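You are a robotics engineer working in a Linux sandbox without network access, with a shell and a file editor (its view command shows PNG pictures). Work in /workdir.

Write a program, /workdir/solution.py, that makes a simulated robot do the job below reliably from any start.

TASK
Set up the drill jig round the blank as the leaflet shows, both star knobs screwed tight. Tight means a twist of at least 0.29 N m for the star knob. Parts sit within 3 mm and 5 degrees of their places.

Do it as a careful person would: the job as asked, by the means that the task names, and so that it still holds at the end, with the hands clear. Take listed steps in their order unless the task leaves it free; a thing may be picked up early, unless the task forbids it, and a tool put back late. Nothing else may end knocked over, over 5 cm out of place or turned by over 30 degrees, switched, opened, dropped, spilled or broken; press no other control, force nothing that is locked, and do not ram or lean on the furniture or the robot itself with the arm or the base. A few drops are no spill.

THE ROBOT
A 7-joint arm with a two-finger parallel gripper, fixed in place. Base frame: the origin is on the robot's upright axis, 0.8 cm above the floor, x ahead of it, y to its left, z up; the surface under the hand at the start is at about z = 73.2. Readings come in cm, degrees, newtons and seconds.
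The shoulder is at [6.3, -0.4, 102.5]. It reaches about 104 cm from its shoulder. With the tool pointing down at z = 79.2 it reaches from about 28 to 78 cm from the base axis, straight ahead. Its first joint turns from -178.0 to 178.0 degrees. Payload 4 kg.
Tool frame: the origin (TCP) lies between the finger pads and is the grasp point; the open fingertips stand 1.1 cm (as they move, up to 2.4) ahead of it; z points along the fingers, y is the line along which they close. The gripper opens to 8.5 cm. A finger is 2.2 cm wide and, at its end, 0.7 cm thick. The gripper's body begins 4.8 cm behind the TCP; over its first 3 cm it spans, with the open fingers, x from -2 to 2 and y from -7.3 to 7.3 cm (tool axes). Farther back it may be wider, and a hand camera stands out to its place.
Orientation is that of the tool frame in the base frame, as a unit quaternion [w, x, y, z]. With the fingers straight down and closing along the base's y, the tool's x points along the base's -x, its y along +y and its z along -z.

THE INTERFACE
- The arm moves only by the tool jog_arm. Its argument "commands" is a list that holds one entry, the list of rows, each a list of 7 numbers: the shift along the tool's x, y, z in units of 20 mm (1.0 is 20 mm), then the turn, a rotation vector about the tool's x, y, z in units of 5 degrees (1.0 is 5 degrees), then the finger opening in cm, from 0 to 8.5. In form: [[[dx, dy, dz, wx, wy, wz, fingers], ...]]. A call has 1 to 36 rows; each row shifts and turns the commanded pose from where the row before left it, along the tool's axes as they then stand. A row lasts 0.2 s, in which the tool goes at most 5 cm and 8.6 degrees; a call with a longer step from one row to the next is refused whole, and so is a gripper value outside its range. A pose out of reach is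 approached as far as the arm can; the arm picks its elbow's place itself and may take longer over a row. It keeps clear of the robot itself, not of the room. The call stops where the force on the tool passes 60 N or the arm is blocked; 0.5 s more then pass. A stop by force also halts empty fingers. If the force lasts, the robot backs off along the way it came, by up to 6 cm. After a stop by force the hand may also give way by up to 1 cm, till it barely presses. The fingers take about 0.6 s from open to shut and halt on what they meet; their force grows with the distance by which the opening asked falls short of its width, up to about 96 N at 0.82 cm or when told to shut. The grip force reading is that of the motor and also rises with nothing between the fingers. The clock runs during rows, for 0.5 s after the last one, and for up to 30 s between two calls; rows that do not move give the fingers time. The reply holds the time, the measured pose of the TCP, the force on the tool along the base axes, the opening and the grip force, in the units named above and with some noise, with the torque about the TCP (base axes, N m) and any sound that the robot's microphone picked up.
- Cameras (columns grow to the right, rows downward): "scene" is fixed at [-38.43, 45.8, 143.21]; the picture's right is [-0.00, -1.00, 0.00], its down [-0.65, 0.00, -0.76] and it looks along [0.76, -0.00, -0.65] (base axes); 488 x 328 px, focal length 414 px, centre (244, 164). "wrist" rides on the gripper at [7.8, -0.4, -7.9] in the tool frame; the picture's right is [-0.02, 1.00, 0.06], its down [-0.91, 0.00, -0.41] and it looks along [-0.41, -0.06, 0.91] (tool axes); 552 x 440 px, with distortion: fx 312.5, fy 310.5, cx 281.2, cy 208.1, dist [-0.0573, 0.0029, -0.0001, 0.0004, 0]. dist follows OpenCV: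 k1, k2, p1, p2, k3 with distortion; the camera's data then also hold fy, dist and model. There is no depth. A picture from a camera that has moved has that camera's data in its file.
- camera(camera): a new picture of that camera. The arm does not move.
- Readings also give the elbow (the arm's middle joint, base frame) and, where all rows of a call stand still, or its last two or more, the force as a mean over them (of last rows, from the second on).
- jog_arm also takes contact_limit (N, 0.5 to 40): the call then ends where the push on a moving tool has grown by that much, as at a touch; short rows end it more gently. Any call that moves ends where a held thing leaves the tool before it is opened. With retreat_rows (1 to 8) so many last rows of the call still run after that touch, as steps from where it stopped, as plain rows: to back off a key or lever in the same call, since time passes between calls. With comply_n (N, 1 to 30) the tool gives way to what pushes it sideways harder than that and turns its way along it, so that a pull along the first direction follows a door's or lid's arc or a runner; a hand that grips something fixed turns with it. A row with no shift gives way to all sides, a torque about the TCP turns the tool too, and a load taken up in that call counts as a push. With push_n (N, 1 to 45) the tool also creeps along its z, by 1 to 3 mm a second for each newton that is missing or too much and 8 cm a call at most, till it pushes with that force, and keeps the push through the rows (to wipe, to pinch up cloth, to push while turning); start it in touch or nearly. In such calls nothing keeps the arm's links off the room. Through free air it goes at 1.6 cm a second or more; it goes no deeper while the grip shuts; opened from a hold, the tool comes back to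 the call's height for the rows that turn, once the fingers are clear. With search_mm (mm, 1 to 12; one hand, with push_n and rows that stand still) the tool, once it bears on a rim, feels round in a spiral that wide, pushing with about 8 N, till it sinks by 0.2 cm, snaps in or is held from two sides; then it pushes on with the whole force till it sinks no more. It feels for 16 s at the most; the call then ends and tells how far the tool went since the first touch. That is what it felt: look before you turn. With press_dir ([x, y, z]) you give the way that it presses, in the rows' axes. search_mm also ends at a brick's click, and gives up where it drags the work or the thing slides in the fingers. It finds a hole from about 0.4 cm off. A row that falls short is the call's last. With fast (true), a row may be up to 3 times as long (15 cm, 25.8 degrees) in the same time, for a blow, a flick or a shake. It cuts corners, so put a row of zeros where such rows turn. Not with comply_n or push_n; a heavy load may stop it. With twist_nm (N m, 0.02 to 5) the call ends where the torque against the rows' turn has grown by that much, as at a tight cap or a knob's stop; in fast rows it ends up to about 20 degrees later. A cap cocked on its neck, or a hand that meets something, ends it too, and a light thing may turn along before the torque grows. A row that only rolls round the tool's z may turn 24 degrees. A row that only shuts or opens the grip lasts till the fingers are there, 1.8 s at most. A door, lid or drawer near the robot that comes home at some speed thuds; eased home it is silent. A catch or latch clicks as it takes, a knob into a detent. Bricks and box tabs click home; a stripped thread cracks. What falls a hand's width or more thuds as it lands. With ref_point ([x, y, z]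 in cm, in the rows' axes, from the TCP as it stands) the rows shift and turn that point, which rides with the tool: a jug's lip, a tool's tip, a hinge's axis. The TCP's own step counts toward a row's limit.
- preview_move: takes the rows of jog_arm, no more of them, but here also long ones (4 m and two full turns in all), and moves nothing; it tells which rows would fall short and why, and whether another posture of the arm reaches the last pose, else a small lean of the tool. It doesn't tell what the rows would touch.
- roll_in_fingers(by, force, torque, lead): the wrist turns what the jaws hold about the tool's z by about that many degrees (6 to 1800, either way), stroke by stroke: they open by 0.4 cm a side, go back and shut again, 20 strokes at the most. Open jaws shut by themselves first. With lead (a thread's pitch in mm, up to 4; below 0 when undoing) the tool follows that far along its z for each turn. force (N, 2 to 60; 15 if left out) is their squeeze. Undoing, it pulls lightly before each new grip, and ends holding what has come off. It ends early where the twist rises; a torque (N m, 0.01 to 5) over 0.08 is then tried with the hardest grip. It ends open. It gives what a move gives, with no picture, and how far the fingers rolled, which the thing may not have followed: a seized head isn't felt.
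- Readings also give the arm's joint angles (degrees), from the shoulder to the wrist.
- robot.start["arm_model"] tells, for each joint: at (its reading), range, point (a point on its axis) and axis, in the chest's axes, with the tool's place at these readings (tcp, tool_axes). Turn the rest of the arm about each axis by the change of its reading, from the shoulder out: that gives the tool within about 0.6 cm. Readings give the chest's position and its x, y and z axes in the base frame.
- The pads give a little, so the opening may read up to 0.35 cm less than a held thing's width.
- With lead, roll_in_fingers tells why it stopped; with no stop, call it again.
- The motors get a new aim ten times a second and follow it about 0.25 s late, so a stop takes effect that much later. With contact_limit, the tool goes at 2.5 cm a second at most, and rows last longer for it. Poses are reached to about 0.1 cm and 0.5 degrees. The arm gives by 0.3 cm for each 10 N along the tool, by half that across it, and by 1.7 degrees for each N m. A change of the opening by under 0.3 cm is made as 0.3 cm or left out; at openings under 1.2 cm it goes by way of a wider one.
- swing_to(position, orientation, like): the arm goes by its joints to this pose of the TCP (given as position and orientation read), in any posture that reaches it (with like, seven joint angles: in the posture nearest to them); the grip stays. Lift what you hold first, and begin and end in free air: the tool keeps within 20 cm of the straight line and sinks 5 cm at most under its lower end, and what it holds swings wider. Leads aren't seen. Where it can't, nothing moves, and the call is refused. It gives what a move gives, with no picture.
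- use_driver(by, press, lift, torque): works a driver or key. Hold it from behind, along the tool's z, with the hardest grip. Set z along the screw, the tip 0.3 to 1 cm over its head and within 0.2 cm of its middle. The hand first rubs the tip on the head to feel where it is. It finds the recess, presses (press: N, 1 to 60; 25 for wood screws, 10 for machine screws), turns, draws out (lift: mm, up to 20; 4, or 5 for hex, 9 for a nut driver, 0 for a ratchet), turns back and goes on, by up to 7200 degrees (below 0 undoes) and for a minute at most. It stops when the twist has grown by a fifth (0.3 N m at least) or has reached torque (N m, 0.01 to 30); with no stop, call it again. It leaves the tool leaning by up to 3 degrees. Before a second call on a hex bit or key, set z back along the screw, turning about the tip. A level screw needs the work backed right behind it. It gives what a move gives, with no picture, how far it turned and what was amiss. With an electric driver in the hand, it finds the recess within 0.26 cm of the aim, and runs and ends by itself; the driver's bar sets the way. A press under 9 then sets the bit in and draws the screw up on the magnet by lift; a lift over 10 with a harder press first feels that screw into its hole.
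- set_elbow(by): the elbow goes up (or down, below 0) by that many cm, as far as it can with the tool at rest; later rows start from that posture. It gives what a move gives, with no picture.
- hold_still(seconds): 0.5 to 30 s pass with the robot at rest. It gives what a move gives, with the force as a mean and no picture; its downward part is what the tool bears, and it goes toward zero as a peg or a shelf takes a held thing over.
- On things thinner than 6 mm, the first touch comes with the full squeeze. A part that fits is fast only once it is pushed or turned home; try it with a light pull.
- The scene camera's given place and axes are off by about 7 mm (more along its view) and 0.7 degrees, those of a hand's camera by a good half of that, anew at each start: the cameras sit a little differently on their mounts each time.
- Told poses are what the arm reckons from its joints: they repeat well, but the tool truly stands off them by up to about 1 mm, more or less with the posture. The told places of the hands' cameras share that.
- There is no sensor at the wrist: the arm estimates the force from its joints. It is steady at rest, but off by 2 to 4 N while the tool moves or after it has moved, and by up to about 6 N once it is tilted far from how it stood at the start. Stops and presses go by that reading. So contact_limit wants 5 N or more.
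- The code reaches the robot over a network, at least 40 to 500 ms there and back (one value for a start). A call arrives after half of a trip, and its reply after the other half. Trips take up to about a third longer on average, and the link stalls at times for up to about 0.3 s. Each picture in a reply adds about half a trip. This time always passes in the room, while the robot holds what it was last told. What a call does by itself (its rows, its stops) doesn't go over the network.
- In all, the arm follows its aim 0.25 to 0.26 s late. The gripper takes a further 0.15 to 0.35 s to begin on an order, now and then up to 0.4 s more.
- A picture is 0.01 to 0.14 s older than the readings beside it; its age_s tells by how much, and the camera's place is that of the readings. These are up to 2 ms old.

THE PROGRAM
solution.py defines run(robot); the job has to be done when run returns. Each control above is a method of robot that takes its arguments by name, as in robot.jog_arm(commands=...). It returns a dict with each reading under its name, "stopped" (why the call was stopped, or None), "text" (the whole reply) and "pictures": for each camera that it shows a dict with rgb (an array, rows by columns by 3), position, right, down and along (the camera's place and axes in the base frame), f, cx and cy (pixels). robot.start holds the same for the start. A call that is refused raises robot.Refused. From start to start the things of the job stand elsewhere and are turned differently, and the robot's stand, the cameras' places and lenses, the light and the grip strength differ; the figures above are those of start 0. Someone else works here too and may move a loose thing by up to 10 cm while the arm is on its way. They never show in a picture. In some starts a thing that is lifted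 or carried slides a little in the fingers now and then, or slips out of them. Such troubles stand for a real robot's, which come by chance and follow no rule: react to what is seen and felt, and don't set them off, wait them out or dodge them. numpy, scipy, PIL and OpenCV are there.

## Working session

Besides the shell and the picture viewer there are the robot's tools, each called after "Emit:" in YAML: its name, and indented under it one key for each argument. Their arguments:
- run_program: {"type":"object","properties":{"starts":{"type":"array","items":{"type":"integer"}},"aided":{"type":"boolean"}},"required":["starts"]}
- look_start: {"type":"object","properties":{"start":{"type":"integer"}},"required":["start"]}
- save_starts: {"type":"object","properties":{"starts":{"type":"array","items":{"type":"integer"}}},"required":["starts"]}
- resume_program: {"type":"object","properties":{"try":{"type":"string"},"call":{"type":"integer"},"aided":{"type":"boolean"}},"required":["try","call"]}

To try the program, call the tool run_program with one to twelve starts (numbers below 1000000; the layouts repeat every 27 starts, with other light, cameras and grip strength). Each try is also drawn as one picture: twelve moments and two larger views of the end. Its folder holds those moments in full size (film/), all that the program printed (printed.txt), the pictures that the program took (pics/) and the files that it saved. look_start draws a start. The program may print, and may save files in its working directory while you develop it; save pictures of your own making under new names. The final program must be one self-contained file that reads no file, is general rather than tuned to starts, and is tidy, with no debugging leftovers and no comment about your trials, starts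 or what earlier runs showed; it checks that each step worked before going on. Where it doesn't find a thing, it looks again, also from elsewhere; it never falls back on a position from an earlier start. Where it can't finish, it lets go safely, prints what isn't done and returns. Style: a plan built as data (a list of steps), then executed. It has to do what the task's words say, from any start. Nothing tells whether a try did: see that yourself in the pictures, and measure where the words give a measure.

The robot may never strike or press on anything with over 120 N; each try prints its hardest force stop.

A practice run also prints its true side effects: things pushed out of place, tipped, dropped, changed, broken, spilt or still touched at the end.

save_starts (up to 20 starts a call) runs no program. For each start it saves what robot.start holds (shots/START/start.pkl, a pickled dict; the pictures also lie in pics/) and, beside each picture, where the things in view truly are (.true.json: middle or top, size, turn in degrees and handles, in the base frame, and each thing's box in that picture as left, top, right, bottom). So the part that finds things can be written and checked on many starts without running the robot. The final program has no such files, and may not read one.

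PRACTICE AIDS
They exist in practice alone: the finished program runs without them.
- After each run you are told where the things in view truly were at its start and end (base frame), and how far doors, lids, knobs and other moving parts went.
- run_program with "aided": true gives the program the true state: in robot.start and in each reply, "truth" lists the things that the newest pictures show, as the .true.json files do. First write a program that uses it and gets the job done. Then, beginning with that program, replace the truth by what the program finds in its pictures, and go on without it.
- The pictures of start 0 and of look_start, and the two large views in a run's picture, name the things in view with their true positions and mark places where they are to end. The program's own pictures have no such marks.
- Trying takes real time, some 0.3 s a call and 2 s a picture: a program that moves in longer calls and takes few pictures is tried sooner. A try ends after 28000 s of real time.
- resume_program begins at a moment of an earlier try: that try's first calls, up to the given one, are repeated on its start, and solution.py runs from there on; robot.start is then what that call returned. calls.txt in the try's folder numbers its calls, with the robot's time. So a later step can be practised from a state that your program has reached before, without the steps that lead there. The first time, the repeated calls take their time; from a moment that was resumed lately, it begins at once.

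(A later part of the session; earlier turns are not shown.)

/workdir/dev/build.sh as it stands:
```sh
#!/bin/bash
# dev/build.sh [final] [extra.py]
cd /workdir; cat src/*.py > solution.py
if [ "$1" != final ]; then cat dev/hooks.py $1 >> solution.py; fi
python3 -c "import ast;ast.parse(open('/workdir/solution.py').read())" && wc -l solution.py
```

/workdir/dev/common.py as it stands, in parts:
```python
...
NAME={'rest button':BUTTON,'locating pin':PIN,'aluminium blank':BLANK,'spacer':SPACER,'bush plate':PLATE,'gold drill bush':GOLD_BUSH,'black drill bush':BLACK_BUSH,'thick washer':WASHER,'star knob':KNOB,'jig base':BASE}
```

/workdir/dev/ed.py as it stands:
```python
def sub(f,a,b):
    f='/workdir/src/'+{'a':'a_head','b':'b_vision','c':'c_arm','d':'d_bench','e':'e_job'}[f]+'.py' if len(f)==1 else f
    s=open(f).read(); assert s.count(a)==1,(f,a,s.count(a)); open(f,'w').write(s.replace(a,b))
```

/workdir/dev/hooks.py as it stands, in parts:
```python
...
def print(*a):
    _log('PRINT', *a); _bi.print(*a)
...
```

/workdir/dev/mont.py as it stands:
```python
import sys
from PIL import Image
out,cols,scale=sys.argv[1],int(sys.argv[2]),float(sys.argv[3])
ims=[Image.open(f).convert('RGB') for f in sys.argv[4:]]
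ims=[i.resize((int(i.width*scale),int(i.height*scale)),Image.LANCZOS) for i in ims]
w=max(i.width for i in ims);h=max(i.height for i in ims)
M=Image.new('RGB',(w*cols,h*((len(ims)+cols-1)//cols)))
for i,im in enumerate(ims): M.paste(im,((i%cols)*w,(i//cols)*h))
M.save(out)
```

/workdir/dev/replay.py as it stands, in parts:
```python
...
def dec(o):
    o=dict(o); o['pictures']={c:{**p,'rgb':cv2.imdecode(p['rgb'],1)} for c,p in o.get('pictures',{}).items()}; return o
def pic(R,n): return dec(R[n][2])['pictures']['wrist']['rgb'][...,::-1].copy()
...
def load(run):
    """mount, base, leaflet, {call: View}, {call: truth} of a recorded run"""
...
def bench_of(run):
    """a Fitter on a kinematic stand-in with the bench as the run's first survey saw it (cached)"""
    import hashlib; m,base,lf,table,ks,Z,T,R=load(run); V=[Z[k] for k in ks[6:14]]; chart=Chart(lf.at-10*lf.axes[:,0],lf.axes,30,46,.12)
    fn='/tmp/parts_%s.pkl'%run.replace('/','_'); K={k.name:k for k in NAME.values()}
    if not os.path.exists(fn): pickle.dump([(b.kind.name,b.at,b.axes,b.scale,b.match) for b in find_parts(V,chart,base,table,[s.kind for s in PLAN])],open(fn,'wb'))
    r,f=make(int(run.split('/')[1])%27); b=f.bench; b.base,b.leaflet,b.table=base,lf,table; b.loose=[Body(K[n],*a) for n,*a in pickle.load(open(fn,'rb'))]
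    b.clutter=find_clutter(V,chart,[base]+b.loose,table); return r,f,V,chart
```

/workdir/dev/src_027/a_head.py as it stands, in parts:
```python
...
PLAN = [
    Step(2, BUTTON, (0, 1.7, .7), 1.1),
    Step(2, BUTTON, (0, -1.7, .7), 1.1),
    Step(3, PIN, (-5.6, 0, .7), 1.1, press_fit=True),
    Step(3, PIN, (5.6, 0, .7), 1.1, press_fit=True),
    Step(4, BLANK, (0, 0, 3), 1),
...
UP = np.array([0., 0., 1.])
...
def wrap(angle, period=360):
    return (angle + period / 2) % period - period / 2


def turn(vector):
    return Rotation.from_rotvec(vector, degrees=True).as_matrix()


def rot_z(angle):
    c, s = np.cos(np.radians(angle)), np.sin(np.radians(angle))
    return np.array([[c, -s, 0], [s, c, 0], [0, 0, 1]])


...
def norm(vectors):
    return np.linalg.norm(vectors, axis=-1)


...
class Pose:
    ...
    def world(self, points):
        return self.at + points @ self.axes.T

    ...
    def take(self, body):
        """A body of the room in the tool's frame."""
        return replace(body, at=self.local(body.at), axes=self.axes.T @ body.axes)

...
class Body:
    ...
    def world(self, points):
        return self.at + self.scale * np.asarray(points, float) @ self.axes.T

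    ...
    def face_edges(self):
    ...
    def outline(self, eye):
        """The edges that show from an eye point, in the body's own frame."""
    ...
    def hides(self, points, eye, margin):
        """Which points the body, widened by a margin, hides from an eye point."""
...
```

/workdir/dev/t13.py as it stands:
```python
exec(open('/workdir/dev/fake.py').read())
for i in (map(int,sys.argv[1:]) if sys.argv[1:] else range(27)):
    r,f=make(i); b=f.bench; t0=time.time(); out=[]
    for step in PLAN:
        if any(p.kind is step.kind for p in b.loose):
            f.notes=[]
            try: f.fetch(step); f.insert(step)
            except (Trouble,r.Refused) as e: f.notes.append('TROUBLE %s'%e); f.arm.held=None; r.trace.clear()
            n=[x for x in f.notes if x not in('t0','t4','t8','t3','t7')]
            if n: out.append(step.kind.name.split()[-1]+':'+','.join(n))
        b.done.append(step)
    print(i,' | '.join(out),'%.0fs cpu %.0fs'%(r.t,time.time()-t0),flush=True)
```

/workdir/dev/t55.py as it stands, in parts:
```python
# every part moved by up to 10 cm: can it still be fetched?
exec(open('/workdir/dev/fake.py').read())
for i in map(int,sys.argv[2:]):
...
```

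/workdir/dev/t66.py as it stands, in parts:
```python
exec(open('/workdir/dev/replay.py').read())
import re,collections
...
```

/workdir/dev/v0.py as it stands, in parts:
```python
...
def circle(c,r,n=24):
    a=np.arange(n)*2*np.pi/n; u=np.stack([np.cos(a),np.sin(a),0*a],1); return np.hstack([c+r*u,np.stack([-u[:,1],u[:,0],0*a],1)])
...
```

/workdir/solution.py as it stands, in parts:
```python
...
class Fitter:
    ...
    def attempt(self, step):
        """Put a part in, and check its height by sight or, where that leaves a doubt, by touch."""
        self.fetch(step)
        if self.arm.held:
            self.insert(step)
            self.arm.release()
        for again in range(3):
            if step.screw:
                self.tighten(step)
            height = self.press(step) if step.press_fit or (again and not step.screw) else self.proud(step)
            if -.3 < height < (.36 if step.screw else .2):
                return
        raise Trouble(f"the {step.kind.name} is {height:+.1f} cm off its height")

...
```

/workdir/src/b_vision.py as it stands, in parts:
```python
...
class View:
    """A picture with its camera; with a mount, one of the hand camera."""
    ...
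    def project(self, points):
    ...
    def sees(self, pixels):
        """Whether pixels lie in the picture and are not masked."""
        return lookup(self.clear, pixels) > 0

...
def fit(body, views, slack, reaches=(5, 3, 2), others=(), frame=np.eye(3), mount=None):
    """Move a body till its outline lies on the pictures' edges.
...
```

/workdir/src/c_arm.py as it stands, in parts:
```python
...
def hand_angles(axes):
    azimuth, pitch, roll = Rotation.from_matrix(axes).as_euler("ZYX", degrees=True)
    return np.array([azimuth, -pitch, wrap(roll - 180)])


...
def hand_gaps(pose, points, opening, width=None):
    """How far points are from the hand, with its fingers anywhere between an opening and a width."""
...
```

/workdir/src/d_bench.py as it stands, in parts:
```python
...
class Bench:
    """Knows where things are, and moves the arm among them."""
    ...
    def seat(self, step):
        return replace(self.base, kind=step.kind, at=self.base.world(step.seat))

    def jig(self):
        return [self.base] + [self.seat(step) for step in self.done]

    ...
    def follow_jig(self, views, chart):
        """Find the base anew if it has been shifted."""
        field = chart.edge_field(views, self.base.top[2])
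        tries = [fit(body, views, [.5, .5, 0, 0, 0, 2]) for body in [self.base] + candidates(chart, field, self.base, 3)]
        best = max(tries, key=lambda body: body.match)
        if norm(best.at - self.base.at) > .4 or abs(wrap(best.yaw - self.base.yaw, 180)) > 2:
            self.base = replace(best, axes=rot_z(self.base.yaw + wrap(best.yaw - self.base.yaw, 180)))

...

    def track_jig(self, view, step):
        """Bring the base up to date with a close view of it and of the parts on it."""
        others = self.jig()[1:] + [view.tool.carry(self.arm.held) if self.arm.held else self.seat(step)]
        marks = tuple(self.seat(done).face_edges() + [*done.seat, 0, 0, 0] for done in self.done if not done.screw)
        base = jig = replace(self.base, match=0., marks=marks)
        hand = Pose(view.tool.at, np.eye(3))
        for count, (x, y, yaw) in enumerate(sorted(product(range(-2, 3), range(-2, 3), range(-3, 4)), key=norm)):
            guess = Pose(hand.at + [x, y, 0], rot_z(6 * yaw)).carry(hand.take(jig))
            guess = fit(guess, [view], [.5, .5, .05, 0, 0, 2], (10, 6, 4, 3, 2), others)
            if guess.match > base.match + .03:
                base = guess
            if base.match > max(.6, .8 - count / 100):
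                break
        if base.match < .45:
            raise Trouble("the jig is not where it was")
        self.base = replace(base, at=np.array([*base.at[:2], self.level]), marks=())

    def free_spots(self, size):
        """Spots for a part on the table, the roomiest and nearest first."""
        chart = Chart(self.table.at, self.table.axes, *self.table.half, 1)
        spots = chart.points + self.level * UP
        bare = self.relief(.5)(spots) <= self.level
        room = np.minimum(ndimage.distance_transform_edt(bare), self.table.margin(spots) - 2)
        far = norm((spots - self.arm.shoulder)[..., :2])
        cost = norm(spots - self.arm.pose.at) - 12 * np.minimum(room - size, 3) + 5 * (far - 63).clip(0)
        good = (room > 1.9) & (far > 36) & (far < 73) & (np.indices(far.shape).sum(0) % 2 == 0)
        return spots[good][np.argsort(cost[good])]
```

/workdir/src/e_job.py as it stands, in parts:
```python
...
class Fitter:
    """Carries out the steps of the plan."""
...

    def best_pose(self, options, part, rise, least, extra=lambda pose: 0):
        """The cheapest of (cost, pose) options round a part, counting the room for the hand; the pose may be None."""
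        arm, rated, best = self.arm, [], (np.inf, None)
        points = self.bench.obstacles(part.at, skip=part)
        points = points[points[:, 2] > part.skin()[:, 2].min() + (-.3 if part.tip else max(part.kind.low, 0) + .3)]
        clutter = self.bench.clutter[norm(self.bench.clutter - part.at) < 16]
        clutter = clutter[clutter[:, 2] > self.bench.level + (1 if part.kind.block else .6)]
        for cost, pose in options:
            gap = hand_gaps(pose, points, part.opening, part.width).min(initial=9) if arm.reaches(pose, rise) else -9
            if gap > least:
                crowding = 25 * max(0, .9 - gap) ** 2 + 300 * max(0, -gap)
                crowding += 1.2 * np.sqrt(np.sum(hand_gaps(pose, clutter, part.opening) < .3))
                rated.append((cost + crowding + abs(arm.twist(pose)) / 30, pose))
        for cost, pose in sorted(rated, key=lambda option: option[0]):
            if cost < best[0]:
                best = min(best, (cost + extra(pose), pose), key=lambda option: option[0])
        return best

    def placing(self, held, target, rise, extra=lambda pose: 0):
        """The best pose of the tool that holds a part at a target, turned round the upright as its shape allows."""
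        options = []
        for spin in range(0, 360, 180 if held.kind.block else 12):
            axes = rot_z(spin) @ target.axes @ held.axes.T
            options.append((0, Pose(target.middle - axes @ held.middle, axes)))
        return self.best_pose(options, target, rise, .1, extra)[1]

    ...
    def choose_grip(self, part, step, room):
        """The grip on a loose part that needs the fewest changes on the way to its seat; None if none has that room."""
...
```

View /tmp/a.png

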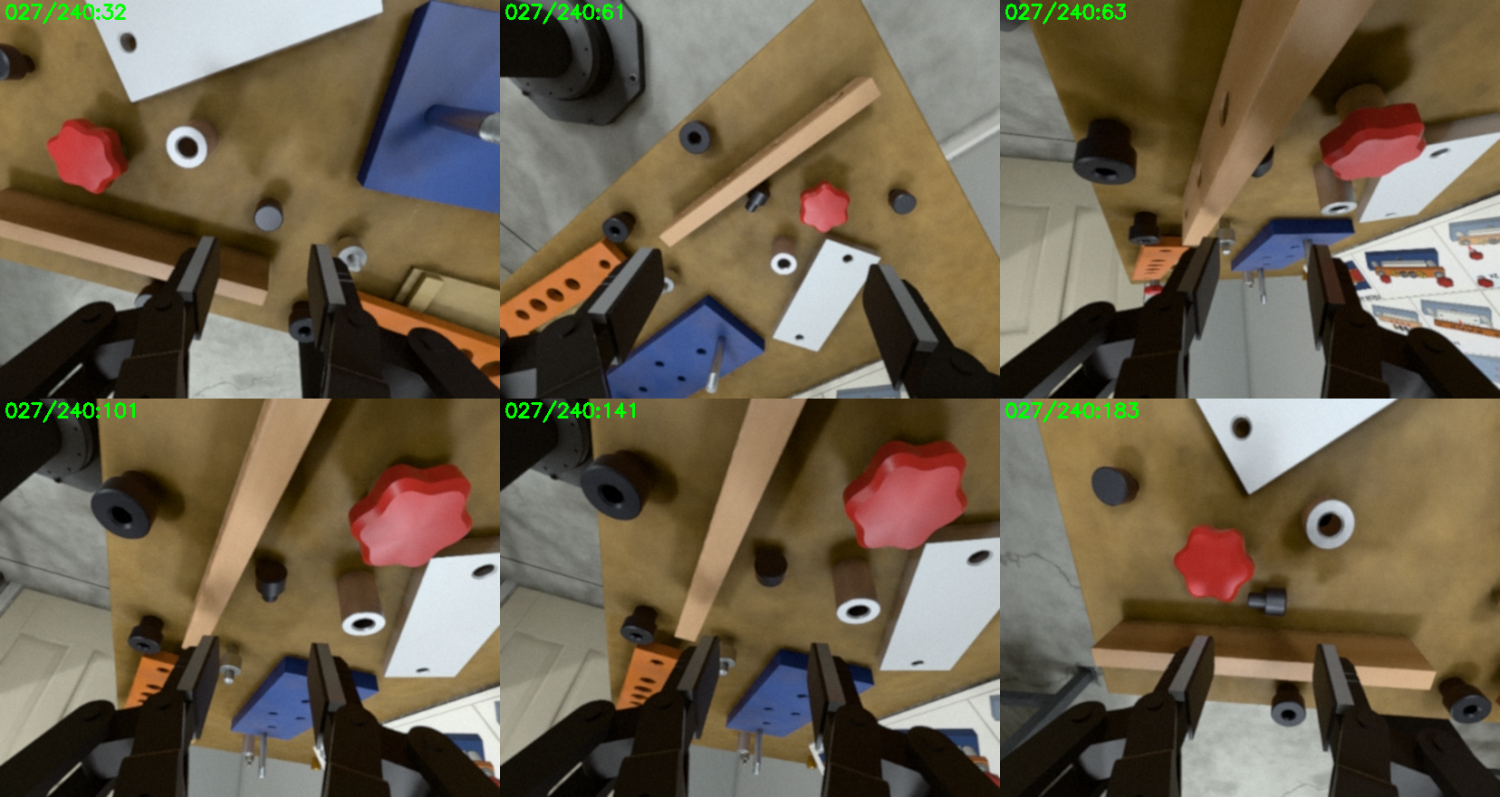

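```bash
cd /workdir && cat dev/fake.py | head -5; grep -n "def make" -r dev/*.py | head -2; cat > dev/t67.py <<'E'
exec(open('/workdir/dev/replay.py').read())
exec(open('/workdir/dev/fake.py').read())
r,f,V,chart=bench_of('027/240'); b=f.bench
old=min(b.loose,key=lambda p:norm(p.at-[45.5,45,74])); b.loose.remove(old)
import textwrap
src=open('/workdir/src/e_job.py').read(); code=textwrap.dedent(src[src.index('    def best_pose'):src.index('    def placing')])
for at,yaw,tip in (([42.24,49.55,74.91],123.4,88.4),([43.57,47.27,74.93],122.9,89.7),([43.86,47.41,74.54],126,70.9)):
    part=replace(old,at=np.array(at),axes=rot_z(yaw)@turn([0,tip,0])); b.loose.append(part)
    for w in (1.2,2.4,3.6,6,10):
        g=dict(globals()); exec(code.replace('1.2 * np.sqrt','%s * np.sqrt'%w),g); Fitter.best_pose=g['best_pose']
        t=time.time(); p=f.choose_grip(part,PLAN[0],-.8); c=b.clutter[b.clutter[:,2]>b.level+.6]; hit=c[hand_gaps(p,c,part.opening)<.3]
        print(at,w,p.at,hand_angles(p.axes),part.endwise,part.play,len(hit),(hit[:,2]>b.level+3).sum(),'%.0fs'%(time.time()-t))
    b.loose.remove(part)
E
timeout 550 python3 dev/t67.py
```

```text
# kinematic stand-in for the robot, for planning tests
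exec(open('/workdir/dev/common.py').read())
LF=pickle.load(open('/workdir/dev/leaf2.pkl','rb'))
class Fake:
    class Refused(Exception): pass
dev/fake.py:20:def make(i):
[42.24, 49.55, 74.91] 1.2 [41.87 50.12 77.08] [123.4   3.6   0. ] False 1.3 248 119 2s
[42.24, 49.55, 74.91] 2.4 [41.87 50.12 77.08] [123.4   3.6   0. ] False 1.3 248 119 2s
[42.24, 49.55, 74.91] 3.6 [41.87 50.12 77.08] [123.4   3.6   0. ] False 1.3 248 119 2s
[42.24, 49.55, 74.91] 6 [42.33 50.95 77.1 ] [33.4 -0.   0. ] True 1.3 86 21 2s
[42.24, 49.55, 74.91] 10 [42.57 51.11 76.96] [33.4 -8.   0. ] True 1.3 63 4 2s
[43.57, 47.27, 74.93] 1.2 [42.36 49.14 76.87] [122.9 -25.7  -0. ] False 1.3 312 166 2s
[43.57, 47.27, 74.93] 2.4 [42.36 49.14 77.09] [122.9 -25.7  -0. ] False 1.3 288 165 2s
[43.57, 47.27, 74.93] 3.6 [42.36 49.14 77.09] [122.9 -25.7  -0. ] False 1.3 288 165 2s
[43.57, 47.27, 74.93] 6 [43.42 48.51 76.81] [32.9 -0.   0. ] True 1.3 41 0 2s
[43.57, 47.27, 74.93] 10 [43.67 48.67 77.1 ] [32.9 -0.   0. ] True 1.3 35 0 2s
[43.86, 47.41, 74.54] 1.2 [42.8  48.87 77.41] [126.  -26.9  -0. ] False 1.3 200 130 3s
[43.86, 47.41, 74.54] 2.4 [42.8  48.87 77.41] [126.  -26.9  -0. ] False 1.3 200 130 3s
[43.86, 47.41, 74.54] 3.6 [42.8  48.87 77.41] [126.  -26.9  -0. ] False 1.3 200 130 3s
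[43.86, 47.41, 74.54] 6 [42.8  48.87 77.41] [126.  -26.9  -0. ] False 1.3 200 130 3s
[43.86, 47.41, 74.54] 10 [43.09 49.09 77.38] [134.01 -26.24  10.54] False 0.7 76 51 3s
```

```bash
cd /workdir && python3 - <<'E'
exec(open('dev/ed.py').read())
sub('e',"""                crowding = 25 * max(0, .9 - gap) ** 2 + 300 * max(0, -gap)
                crowding += 1.2 * np.sqrt(np.sum(hand_gaps(pose, clutter, part.opening) < .3))
""","""                hits = np.sum(hand_gaps(pose, clutter, part.opening) < .3)
                crowding = 25 * max(0, .9 - gap) ** 2 + 300 * max(0, -gap)
                crowding += 1.2 * np.sqrt(hits) + .3 * hits * bool(part.tip or self.tried)
""")
E
sed -i 's/for w in (1.2,2.4,3.6,6,10)/for w in (1.2,)/' dev/t67.py; python3 dev/t67.py; f=runs/027_start245/log.txt; n=$(grep -n "not in its seat" $f | cut -d: -f1); sed -n "$((n-22)),$((n))p" $f | cut -c1-190;  sed -n "$n,\$p" $f | grep -E "^(attempt|pick|drag|set_down|insert|PRINT)|inspect|proud|press" | head -8 | cut -c1-170
```

```text
[42.24, 49.55, 74.91] 1.2 [42.33 50.95 77.1 ] [33.4 -0.   0. ] True 1.3 86 21 2s
[43.57, 47.27, 74.93] 1.2 [43.42 48.51 76.81] [32.9 -0.   0. ] True 1.3 41 0 3s
[43.86, 47.41, 74.54] 1.2 [42.94 48.68 77.3 ] [126.  -10.9   0. ] False 1.3 164 91 3s
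  proud #7:bush plate => -0.03 
attempt #8:gold bush
pick <gold bush [20.1  54.26 74.19] y52.2 t0.0 m0.85> <[20.1  54.26 78.18] [76.21 -0.    0.  ]>
    215 t370 jog_ n10 g4.5  -> <[20.03 54.24 82.65] [76.35 -0.    0.  ]> F[-5.  1.  1.] M[-0.36 -0.87 -0.07] op4.52/0    J[ 68  47 -14  79  13  56  -8]
    216 pic 38
  refind <gold bush [20.1  54.26 74.19] y52.2 t0.0 m0.85> view => <gold bush [20.12 54.26 74.19] y52.2 t0.0 m0.83> 
    217 t371 jog_ n4 g3.5 {'contact_limit': 12} -> <[20.13 54.19 81.08] [76.35 -0.    0.  ]> F[-2.  0. -1.] M[-0.15 -0.47 -0.05] op3.43/0    J[ 68  48 -14  79  13  54  -8]
    218 t373 jog_ n8 g3.5 {'contact_limit': 12} -> <[20.2  54.38 78.27] [75.78 -0.    0.  ]> F[-4.  1. -0.] M[-0.15 -0.64 -0.12] op3.43/0    J[ 68  51 -13  80  13  51  -9]
    219 t374 jog_ n1 g0.0  -> <[20.2  54.37 78.28] [75.78 -0.    0.  ]> F[-3.  1. -0.] M[-0.15 -0.59 -0.11] op2.16/81    J[ 68  51 -13  80  13  51  -9]
  close_on <gold bush [20.12 54.26 74.19] y52.2 t0.0 m0.83> => None <gold bush [-0.13 -0.    4.09] y23.6 t180.0 m0.83>
insert #8:gold bush
    220 t379 jog_ n18 g0.0  -> <[37.08 51.26 85.35] [61.08 -0.04  0.16]> F[-2.  0.  0.] M[-0.07 -0.49 -0.04] op2.16/81    J[ 53  50 -11  67  10  64  -4]
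    221 pic 39
  see_held view => True <gold bush [-0.23  0.    4.09] y23.6 t180.0 m0.74><gold bush [36.96 51.06 81.26] y37.5 t0.2 m0.74>
  track_jig view #8:gold bush => None <jig base [33.93 54.35 74.19] y132.9 t0.0 m0.76>
    222 t380 jog_ n1 g0.0  -> <[36.97 51.38 85.12] [61.18  0.06  0.1 ]> F[-1.  2.  0.] M[-0.36 -0.49 -0.17] op2.16/81    J[ 53  50 -11  67  10  64  -4]
    223 t384 jog_ n15 g0.0 {'contact_limit': 8} -> <[36.97 51.32 83.23] [60.67 -0.    0.  ]> F[-1.  3.  0.] M[-0.58 -0.51 -0.21] op2.16/81    J[ 53  51 -11  68  10  62  -4]
    224 t386 jog_ n9 g0.0 {'contact_limit': 12} -> <[36.97 51.3  83.08] [60.67  0.1  -0.06]> F[-2.  2.  1.] M[-0.35 -0.63 -0.21] op2.16/81  as was asked; the commanded pose now lies on the r
    225 t387 jog_ n1 g3.3  -> <[36.94 51.33 83.09] [60.67  0.06  0.1 ]> F[-3.  3.  1.] M[-0.34 -0.65 -0.2 ] op3.32/0    J[ 53  51 -11  68  10  61  -4]
    226 t388 jog_ n3 g3.3  -> <[36.94 51.34 87.05] [60.67  0.06  0.1 ]> F[-2.  0. -0.] M[-0.17 -0.26 -0.09] op3.32/0    J[ 53  48 -11  66   9  66  -4]
    227 pic 40
  track_jig view #8:gold bush => None <jig base [33.51 54.78 74.19] y132.8 t0.0 m0.82>
PRINT Picture 7 of the leaflet: the gold bush is not in its seat.
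PRINT Picture 7 of the leaflet: the gold bush is not in its seat.
  inspect <gold bush [36.99 51.22 78.99] y-154.3 t2.1 m0.61> => <gold bush [36.88 51.22 78.91] y-51.3 t0.0 m0.87> 
attempt #8:gold bush
  proud #8:gold bush => -0.10 
attempt #9:gold bush
pick <gold bush [14.71 58.37 74.19] y52.2 t0.0 m0.70> <[14.71 58.37 78.18] [88.21 -0.    0.  ]>
insert #9:gold bush
  proud #9:gold bush => -0.07 
```

```bash
cd /workdir && cat dev/t60.py; cat > dev/t68.py <<'E'
exec(open('/workdir/dev/replay.py').read())
m,base,lf,table,ks,Z,T,R=load('027/245')
b=Bench(None); b.base=base; b.done=PLAN[:8]; step=PLAN[8]
print(base.at,base.yaw,base.scale)
if abs(wrap(base.yaw-132.9))>90: b.base=base=replace(base,axes=rot_z(base.yaw+180))
v=View(dec(R[227][2])['pictures']['wrist'],m,3.32); im=cv2.resize(pic(R,227),None,fx=1.4,fy=1.4); ims=[]
others=b.jig()[1:]+[b.seat(step)]; marks = tuple(b.seat(done).face_edges() + [*done.seat, 0, 0, 0] for done in b.done if not done.screw)
for at in ([33.93,54.35],[33.51,54.78]):
    g=fit(replace(base,at=np.array([*at,base.at[2]]),marks=marks),[v],[.5, .5, .05, 0, 0, 2], (10, 6, 4, 3, 2), others); print(g.at,g.yaw,g.match)
    P=g.world(g.outline(v.eye)[:,:3]); seen=v.sees(v.project(P))
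    for o in others: seen&=~o.hides(P,v.eye,.12)
    i=im.copy()
    for q in v.project(P[seen]): cv2.circle(i,tuple((q*1.4).round().astype(int).tolist()),1,(0,255,0),-1)
    ims.append(i)
cv2.imwrite('/tmp/a.png',np.hstack(ims))
E
python3 dev/t68.py
```

```text
# offline track_jig on recorded views: new result against the logged one; args: SHIFT runs
exec(open('/workdir/dev/replay.py').read())
import re,types
rng=np.random.default_rng(0); S=float(sys.argv[1])
def body(s,base):
    m=re.search(r'<([a-z ]+) \[([^]]*)\] y(\S+) t(\S+) m([\d.]+)',s); k=[k for k in NAME.values() if k.name==m[1]][0]
    return replace(base,kind=k,at=np.array(m[2].split(),float),axes=rot_z(float(m[3])),match=float(m[5]))
for run in sys.argv[2:]:
    m,base,lf,tb,ks,Z,T,R=load(run); n=0; held=None; out={}; t0=time.time(); cnt=0; prev=base
    for line in open('/workdir/runs/%s_start%s/log.txt'%tuple(run.split('/'))):
        if line.startswith('attempt'): n=int(re.search(r'#(\d+)',line)[1])
        if ' pic ' in line: call=int(line.split()[0]); held=None
        if 'see_held' in line: held=body(line[line.index('><')+1:],base)
        if 'track_jig' in line:
            old=body(line,base); v=View(dec(R[call][2])['pictures']['wrist'],m,[r[2]['opening'] for r in R[:call] if 'opening' in r[2]][-1])
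            if run=='024/210' and call>390: old=replace(prev,match=old.match)
            B=Bench(types.SimpleNamespace(held=v.tool.take(held) if held else None)); B.done=PLAN[:n]
            B.base=replace(prev,at=np.array([*prev.at[:2]+S*rng.uniform(-1,1,2),base.at[2]]),axes=rot_z(prev.yaw+3*S*rng.uniform(-1,1))); prev=old; cnt+=1
            try: B.track_jig(v,PLAN[n]); new=B.base; out.setdefault(n,[]).append((norm((new.world(PLAN[n].seat)-old.world(PLAN[n].seat))[:2]),new.match,old.match,call))
            except Trouble: print(run,call,'LOST',n,old.match); continue
            if os.environ.get('V') and out[n][-1][0]>.12: print('  ',call,new.at,'%.1f %.2f'%(new.yaw,new.match))
    print(run,'%.2fs'%((time.time()-t0)/cnt),' '.join('%d:%d/%d'%(n,100*max(o[0] for o in O),100*min(o[1] for o in O)) for n,O in out.items()),[o[3] for O in out.values() for o in O if o[0]>.12],flush=True)
[33.92 54.35 74.19] 132.753156341866 1.0421727821392424
[33.96 54.34 74.17] 132.8957461150765 0.7953909922808623
[33.95 54.35 74.17] 132.89699019439482 0.7942001003578536
```

View /tmp/a.png

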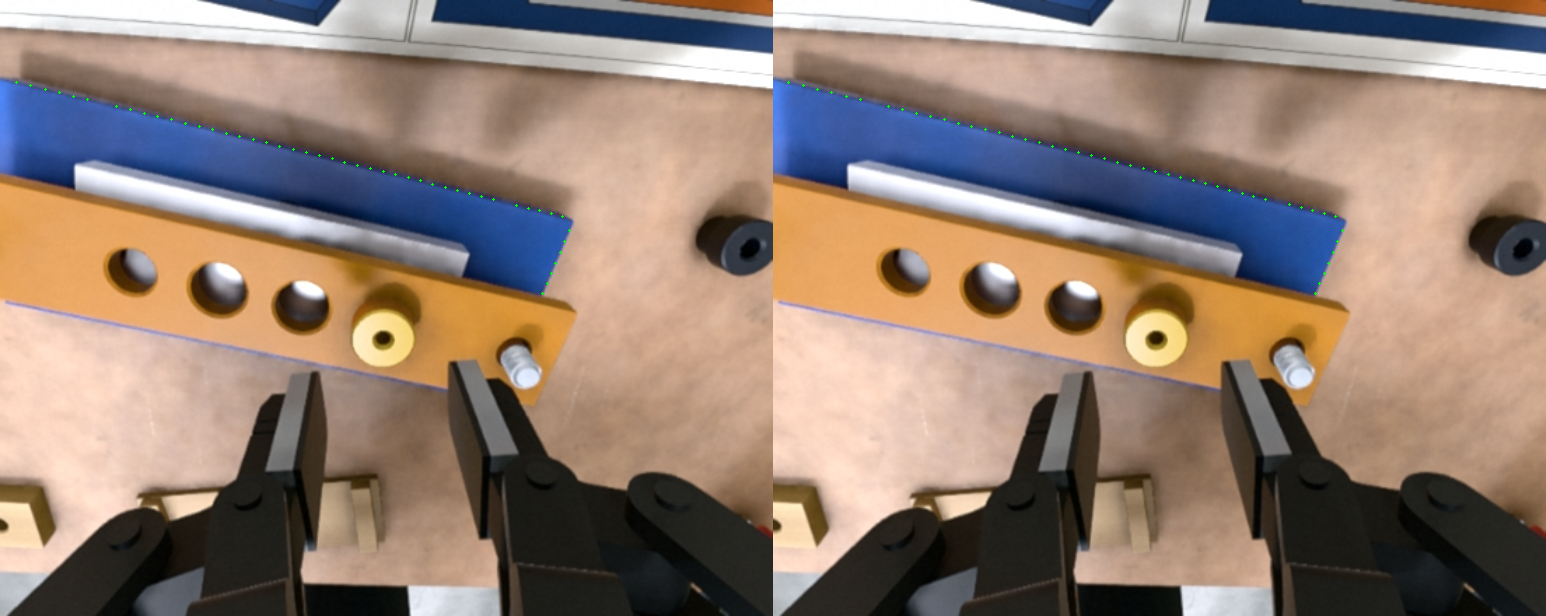

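```bash
cd /workdir && cat > dev/t69.py <<'E'
# track_jig variants, replayed in sequence; scatter of the seat from one view to the next
exec(open('/workdir/dev/replay.py').read())
import re,types,textwrap
src=open('/workdir/dev/src_027/d_bench.py').read(); code=textwrap.dedent(src[src.index('    def track_jig'):src.index('    def free_spots')])
def variant(*subs):
    c=code
    for a,b in subs: assert a in c; c=c.replace(a,b)
    g=dict(globals()); exec(c,g); return g['track_jig']
VAR={'old':variant(),'low':variant(('    marks = tuple','    others = [replace(o, at=o.at - .15 * UP) for o in others]\n    marks = tuple')),'z0':variant(('.5, .5, .05,','.5, .5, 0,'))}
def body(s,base):
    m=re.search(r'<([a-z ]+) \[([^]]*)\] y(\S+) t(\S+) m([\d.]+)',s); k=[k for k in NAME.values() if k.name==m[1]][0]
    return replace(base,kind=k,at=np.array(m[2].split(),float),axes=rot_z(float(m[3])),match=float(m[5]))
for run in sys.argv[1:]:
    m,base,lf,tb,ks,Z,T,R=load(run); n=0; held=None; prev=None; out=[]
    for line in open('/workdir/runs/%s_start%s/log.txt'%tuple(run.split('/'))):
        if line.startswith('attempt'): n=int(re.search(r'#(\d+)',line)[1])
        if ' pic ' in line: call=int(line.split()[0]); held=None
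        if 'see_held' in line: held=body(line[line.index('><')+1:],base)
        if 'track_jig' in line:
            old=body(line,base); v=View(dec(R[call][2])['pictures']['wrist'],m,[r[2]['opening'] for r in R[:call] if 'opening' in r[2]][-1]); row=[]
            for f in VAR.values():
                B=Bench(types.SimpleNamespace(held=v.tool.take(held) if held else None)); B.done=PLAN[:n]; B.base=prev or old; t=time.time()
                try: f(B,v,PLAN[n])
                except Trouble: print('LOST',run,call)
                row.append([*B.base.at[:2],B.base.yaw,B.base.match,time.time()-t,*B.base.world(PLAN[n].seat)[:2]])
            prev=old; out.append((call,n,bool(held),row))
    pickle.dump(out,open('/tmp/tj_%s.pkl'%run.replace('/','_'),'wb'))
    A=np.array([o[3] for o in out]); N=np.array([o[1] for o in out]); s=''
    for i,k in enumerate(VAR):
        d=norm(np.diff(A[:,i,:2],axis=0))[(N[1:]>4)&(N[1:]<14)]
        s+=' | %s step rms %.3f max %.2f m %.2f/%.2f %.1fs'%(k,np.sqrt((d**2).mean()),d.max(),A[N>4,i,3].min(),np.median(A[N>4,i,3]),A[:,i,4].mean())
    print(run,s,flush=True)
E
(timeout 560 python3 dev/t69.py 027/245 027/235 027/237 027/239 > /tmp/o1.txt &  timeout 560 python3 dev/t69.py 027/240 027/242 027/246 027/254 > /tmp/o2.txt; wait); cat /tmp/o1.txt /tmp/o2.txt
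```

```text
027/245  | old step rms 0.044 max 0.11 m 0.74/0.84 0.0s | low step rms 0.044 max 0.11 m 0.74/0.84 0.0s | z0 step rms 0.044 max 0.12 m 0.73/0.84 0.0s
027/235  | old step rms 0.051 max 0.10 m 0.76/0.87 0.0s | low step rms 0.046 max 0.09 m 0.76/0.88 0.0s | z0 step rms 0.047 max 0.10 m 0.76/0.87 0.0s
027/237  | old step rms 0.089 max 0.30 m 0.74/0.89 0.0s | low step rms 0.089 max 0.30 m 0.74/0.89 0.0s | z0 step rms 0.089 max 0.29 m 0.73/0.89 0.0s
027/239  | old step rms 0.036 max 0.07 m 0.77/0.87 0.0s | low step rms 0.028 max 0.06 m 0.74/0.87 0.0s | z0 step rms 0.028 max 0.06 m 0.72/0.87 0.0s
027/240  | old step rms 0.044 max 0.10 m 0.78/0.89 0.0s | low step rms 0.048 max 0.10 m 0.78/0.89 0.0s | z0 step rms 0.042 max 0.09 m 0.78/0.89 0.0s
027/242  | old step rms 0.049 max 0.11 m 0.74/0.89 0.0s | low step rms 0.049 max 0.11 m 0.75/0.88 0.0s | z0 step rms 0.048 max 0.11 m 0.74/0.88 0.0s
027/246  | old step rms 0.062 max 0.14 m 0.78/0.88 0.0s | low step rms 0.060 max 0.13 m 0.78/0.89 0.0s | z0 step rms 0.066 max 0.14 m 0.78/0.89 0.0s
027/254  | old step rms 0.053 max 0.09 m 0.73/0.89 0.0s | low step rms 0.053 max 0.09 m 0.72/0.89 0.0s | z0 step rms 0.055 max 0.11 m 0.72/0.89 0.0s
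```

```bash
cd /workdir && python3 - <<'E'
exec(open('dev/ed.py').read())
sub('d',"[.5, .5, .05, 0, 0, 2], (10, 6, 4, 3, 2), others)","[.5, .5, 0, 0, 0, 2], (10, 6, 4, 3, 2), others)")
sub('d',"self.base = replace(base, at=np.array([*base.at[:2], self.level]), marks=())","self.base = replace(base, marks=())")
E
(timeout 500 python3 dev/t60.py 1 027/245 027/236 > /tmp/o1.txt & timeout 500 python3 dev/t60.py 1 027/246 027/242 > /tmp/o2.txt; wait); cat /tmp/o1.txt /tmp/o2.txt | cut -c1-220; f=runs/027_start242/log.txt; tail -12 $f | cut -c1-170; python3 dev/mont.py /tmp/b.png 2 0.8 $(ls runs/027_start235/film/* | tail -1) $(ls runs/027_start241/film/* | tail -1); ls runs/027_start235/film
```

```text
027/245 0.32s 0:8/75 1:2/88 2:1/84 3:0/89 4:15/98 5:1/75 6:0/93 7:59/95 8:63/76 9:1/76 10:54/51 11:1/81 12:1/67 13:23/81 14:5/66 15:31/58 [169, 208, 227, 273, 331, 413]
027/236 0.10s 0:0/85 1:1/80 2:0/86 3:0/84 4:67/82 5:0/95 6:1/95 7:135/80 8:3/80 9:2/77 10:0/78 11:0/73 12:3/67 13:0/80 14:2/71 15:3/65 [214, 259]
027/246 0.11s 0:2/80 1:3/77 2:0/84 3:31/73 4:3/80 5:1/93 6:1/93 7:124/91 8:1/86 9:3/77 10:15/69 11:2/76 12:137/72 13:140/84 14:3/71 15:9/64 [114, 198, 242, 268, 294]
027/242 0.11s 0:2/83 1:3/78 2:0/83 3:1/77 4:1/96 5:0/97 6:1/82 7:57/96 8:1/76 9:1/79 10:0/78 11:0/70 12:0/88 13:2/66 14:124/74 15:10/69 [192, 306]
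    394 t1107 jog_ n3 g3.3 {'push_n': 14.5} -> <[50.94 35.58 85.07] [-19.34   0.32   0.17]> F[-5. -2. 15.] M[-0.5   0.23  0.74] op3.84/34    J[ 41  46   6  75  -5  59 -54
    395 t1109 jog_ n1 g4.9  -> <[50.94 35.56 85.07] [-19.34   0.32   0.17]> F[-1. -0. -1.] M[-0.23 -0.06 -0.05] op4.92/0    J[ 41  45   6  75  -5  59 -54]
    396 t1110 jog_ n1 g4.9  -> <[50.93 35.54 87.11] [-20.87  -0.25   0.07]> F[ 0. -0.  0.] M[-0.23  0.08 -0.16] op4.92/0    J[ 41  44   6  73  -5  63 -56]
    397 t1111 jog_ n1 g4.9  -> <[50.95 35.57 88.13] [-19.34  -0.17  -0.38]> F[-0. -0.  0.] M[-0.31  0.14 -0.12] op4.92/0    J[ 41  44   6  72  -4  65 -54]
  wrench <star knob [50.83 35.61 81.1 ] y142.6 t0.0 m0.89> => 0.67 
    398 t1112 jog_ n3 g4.9  -> <[50.91 35.59 92.06] [-19.34  -0.17  -0.38]> F[-0.  1. -0.] M[-0.21 -0.03 -0.14] op4.92/0    J[ 41  42   6  69  -4  70 -55]
    399 pic 69
  track_jig view #15:star knob => None <jig base [57.91 30.2  74.9 ] y142.5 t0.0 m0.87>
  proud #15:star knob => 0.35 
let_go
    400 t1114 jog_ n1 g4.9  -> <[50.88 35.58 92.91] [-19.34  -0.17  -0.38]> F[-0.  1. -0.] M[-0.47  0.04 -0.15] op4.92/0    J[ 41  41   6  68  -4  72 -55]
PRINT The jig is set up and both knobs are tight.
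00_0s.png
01_19s.png
02_84s.png
03_114s.png
04_149s.png
05_186s.png
06_260s.png
07_324s.png
08_402s.png
09_497s.png
10_863s.png
11_968s.png
```

View /workdir/runs/027_start241/film.png

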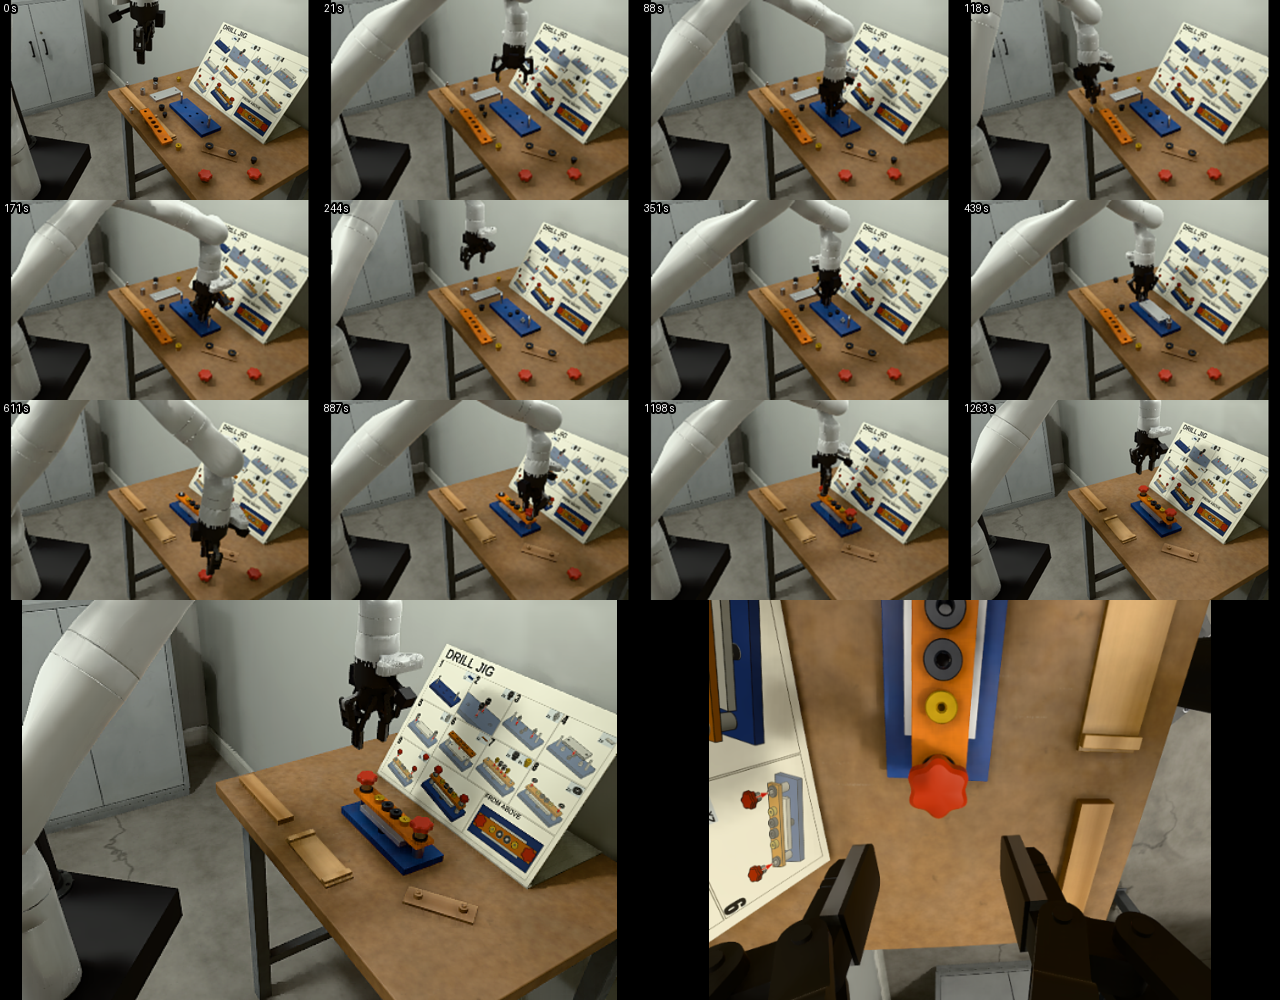

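```bash
cd /workdir && python3 - <<'E'
exec(open('dev/ed.py').read())
sub('e',"(.36 if step.screw else .2)","(.48 if step.screw else .2)")
E
dev/build.sh final && cp solution.py dev/final_028.py && grep -n -E "open\(|pickle|truth|DEV|start [0-9]|run [0-9]" solution.py; python3 -m pyflakes solution.py 2>&1 | head; timeout 500 python3 dev/t13.py 14 | tail -2 | cut -c1-200
```

```text
1780 solution.py
python3.13: No module named pyflakes
14 blank:t16 | bush:t28,STAGE 306s cpu 11s
```

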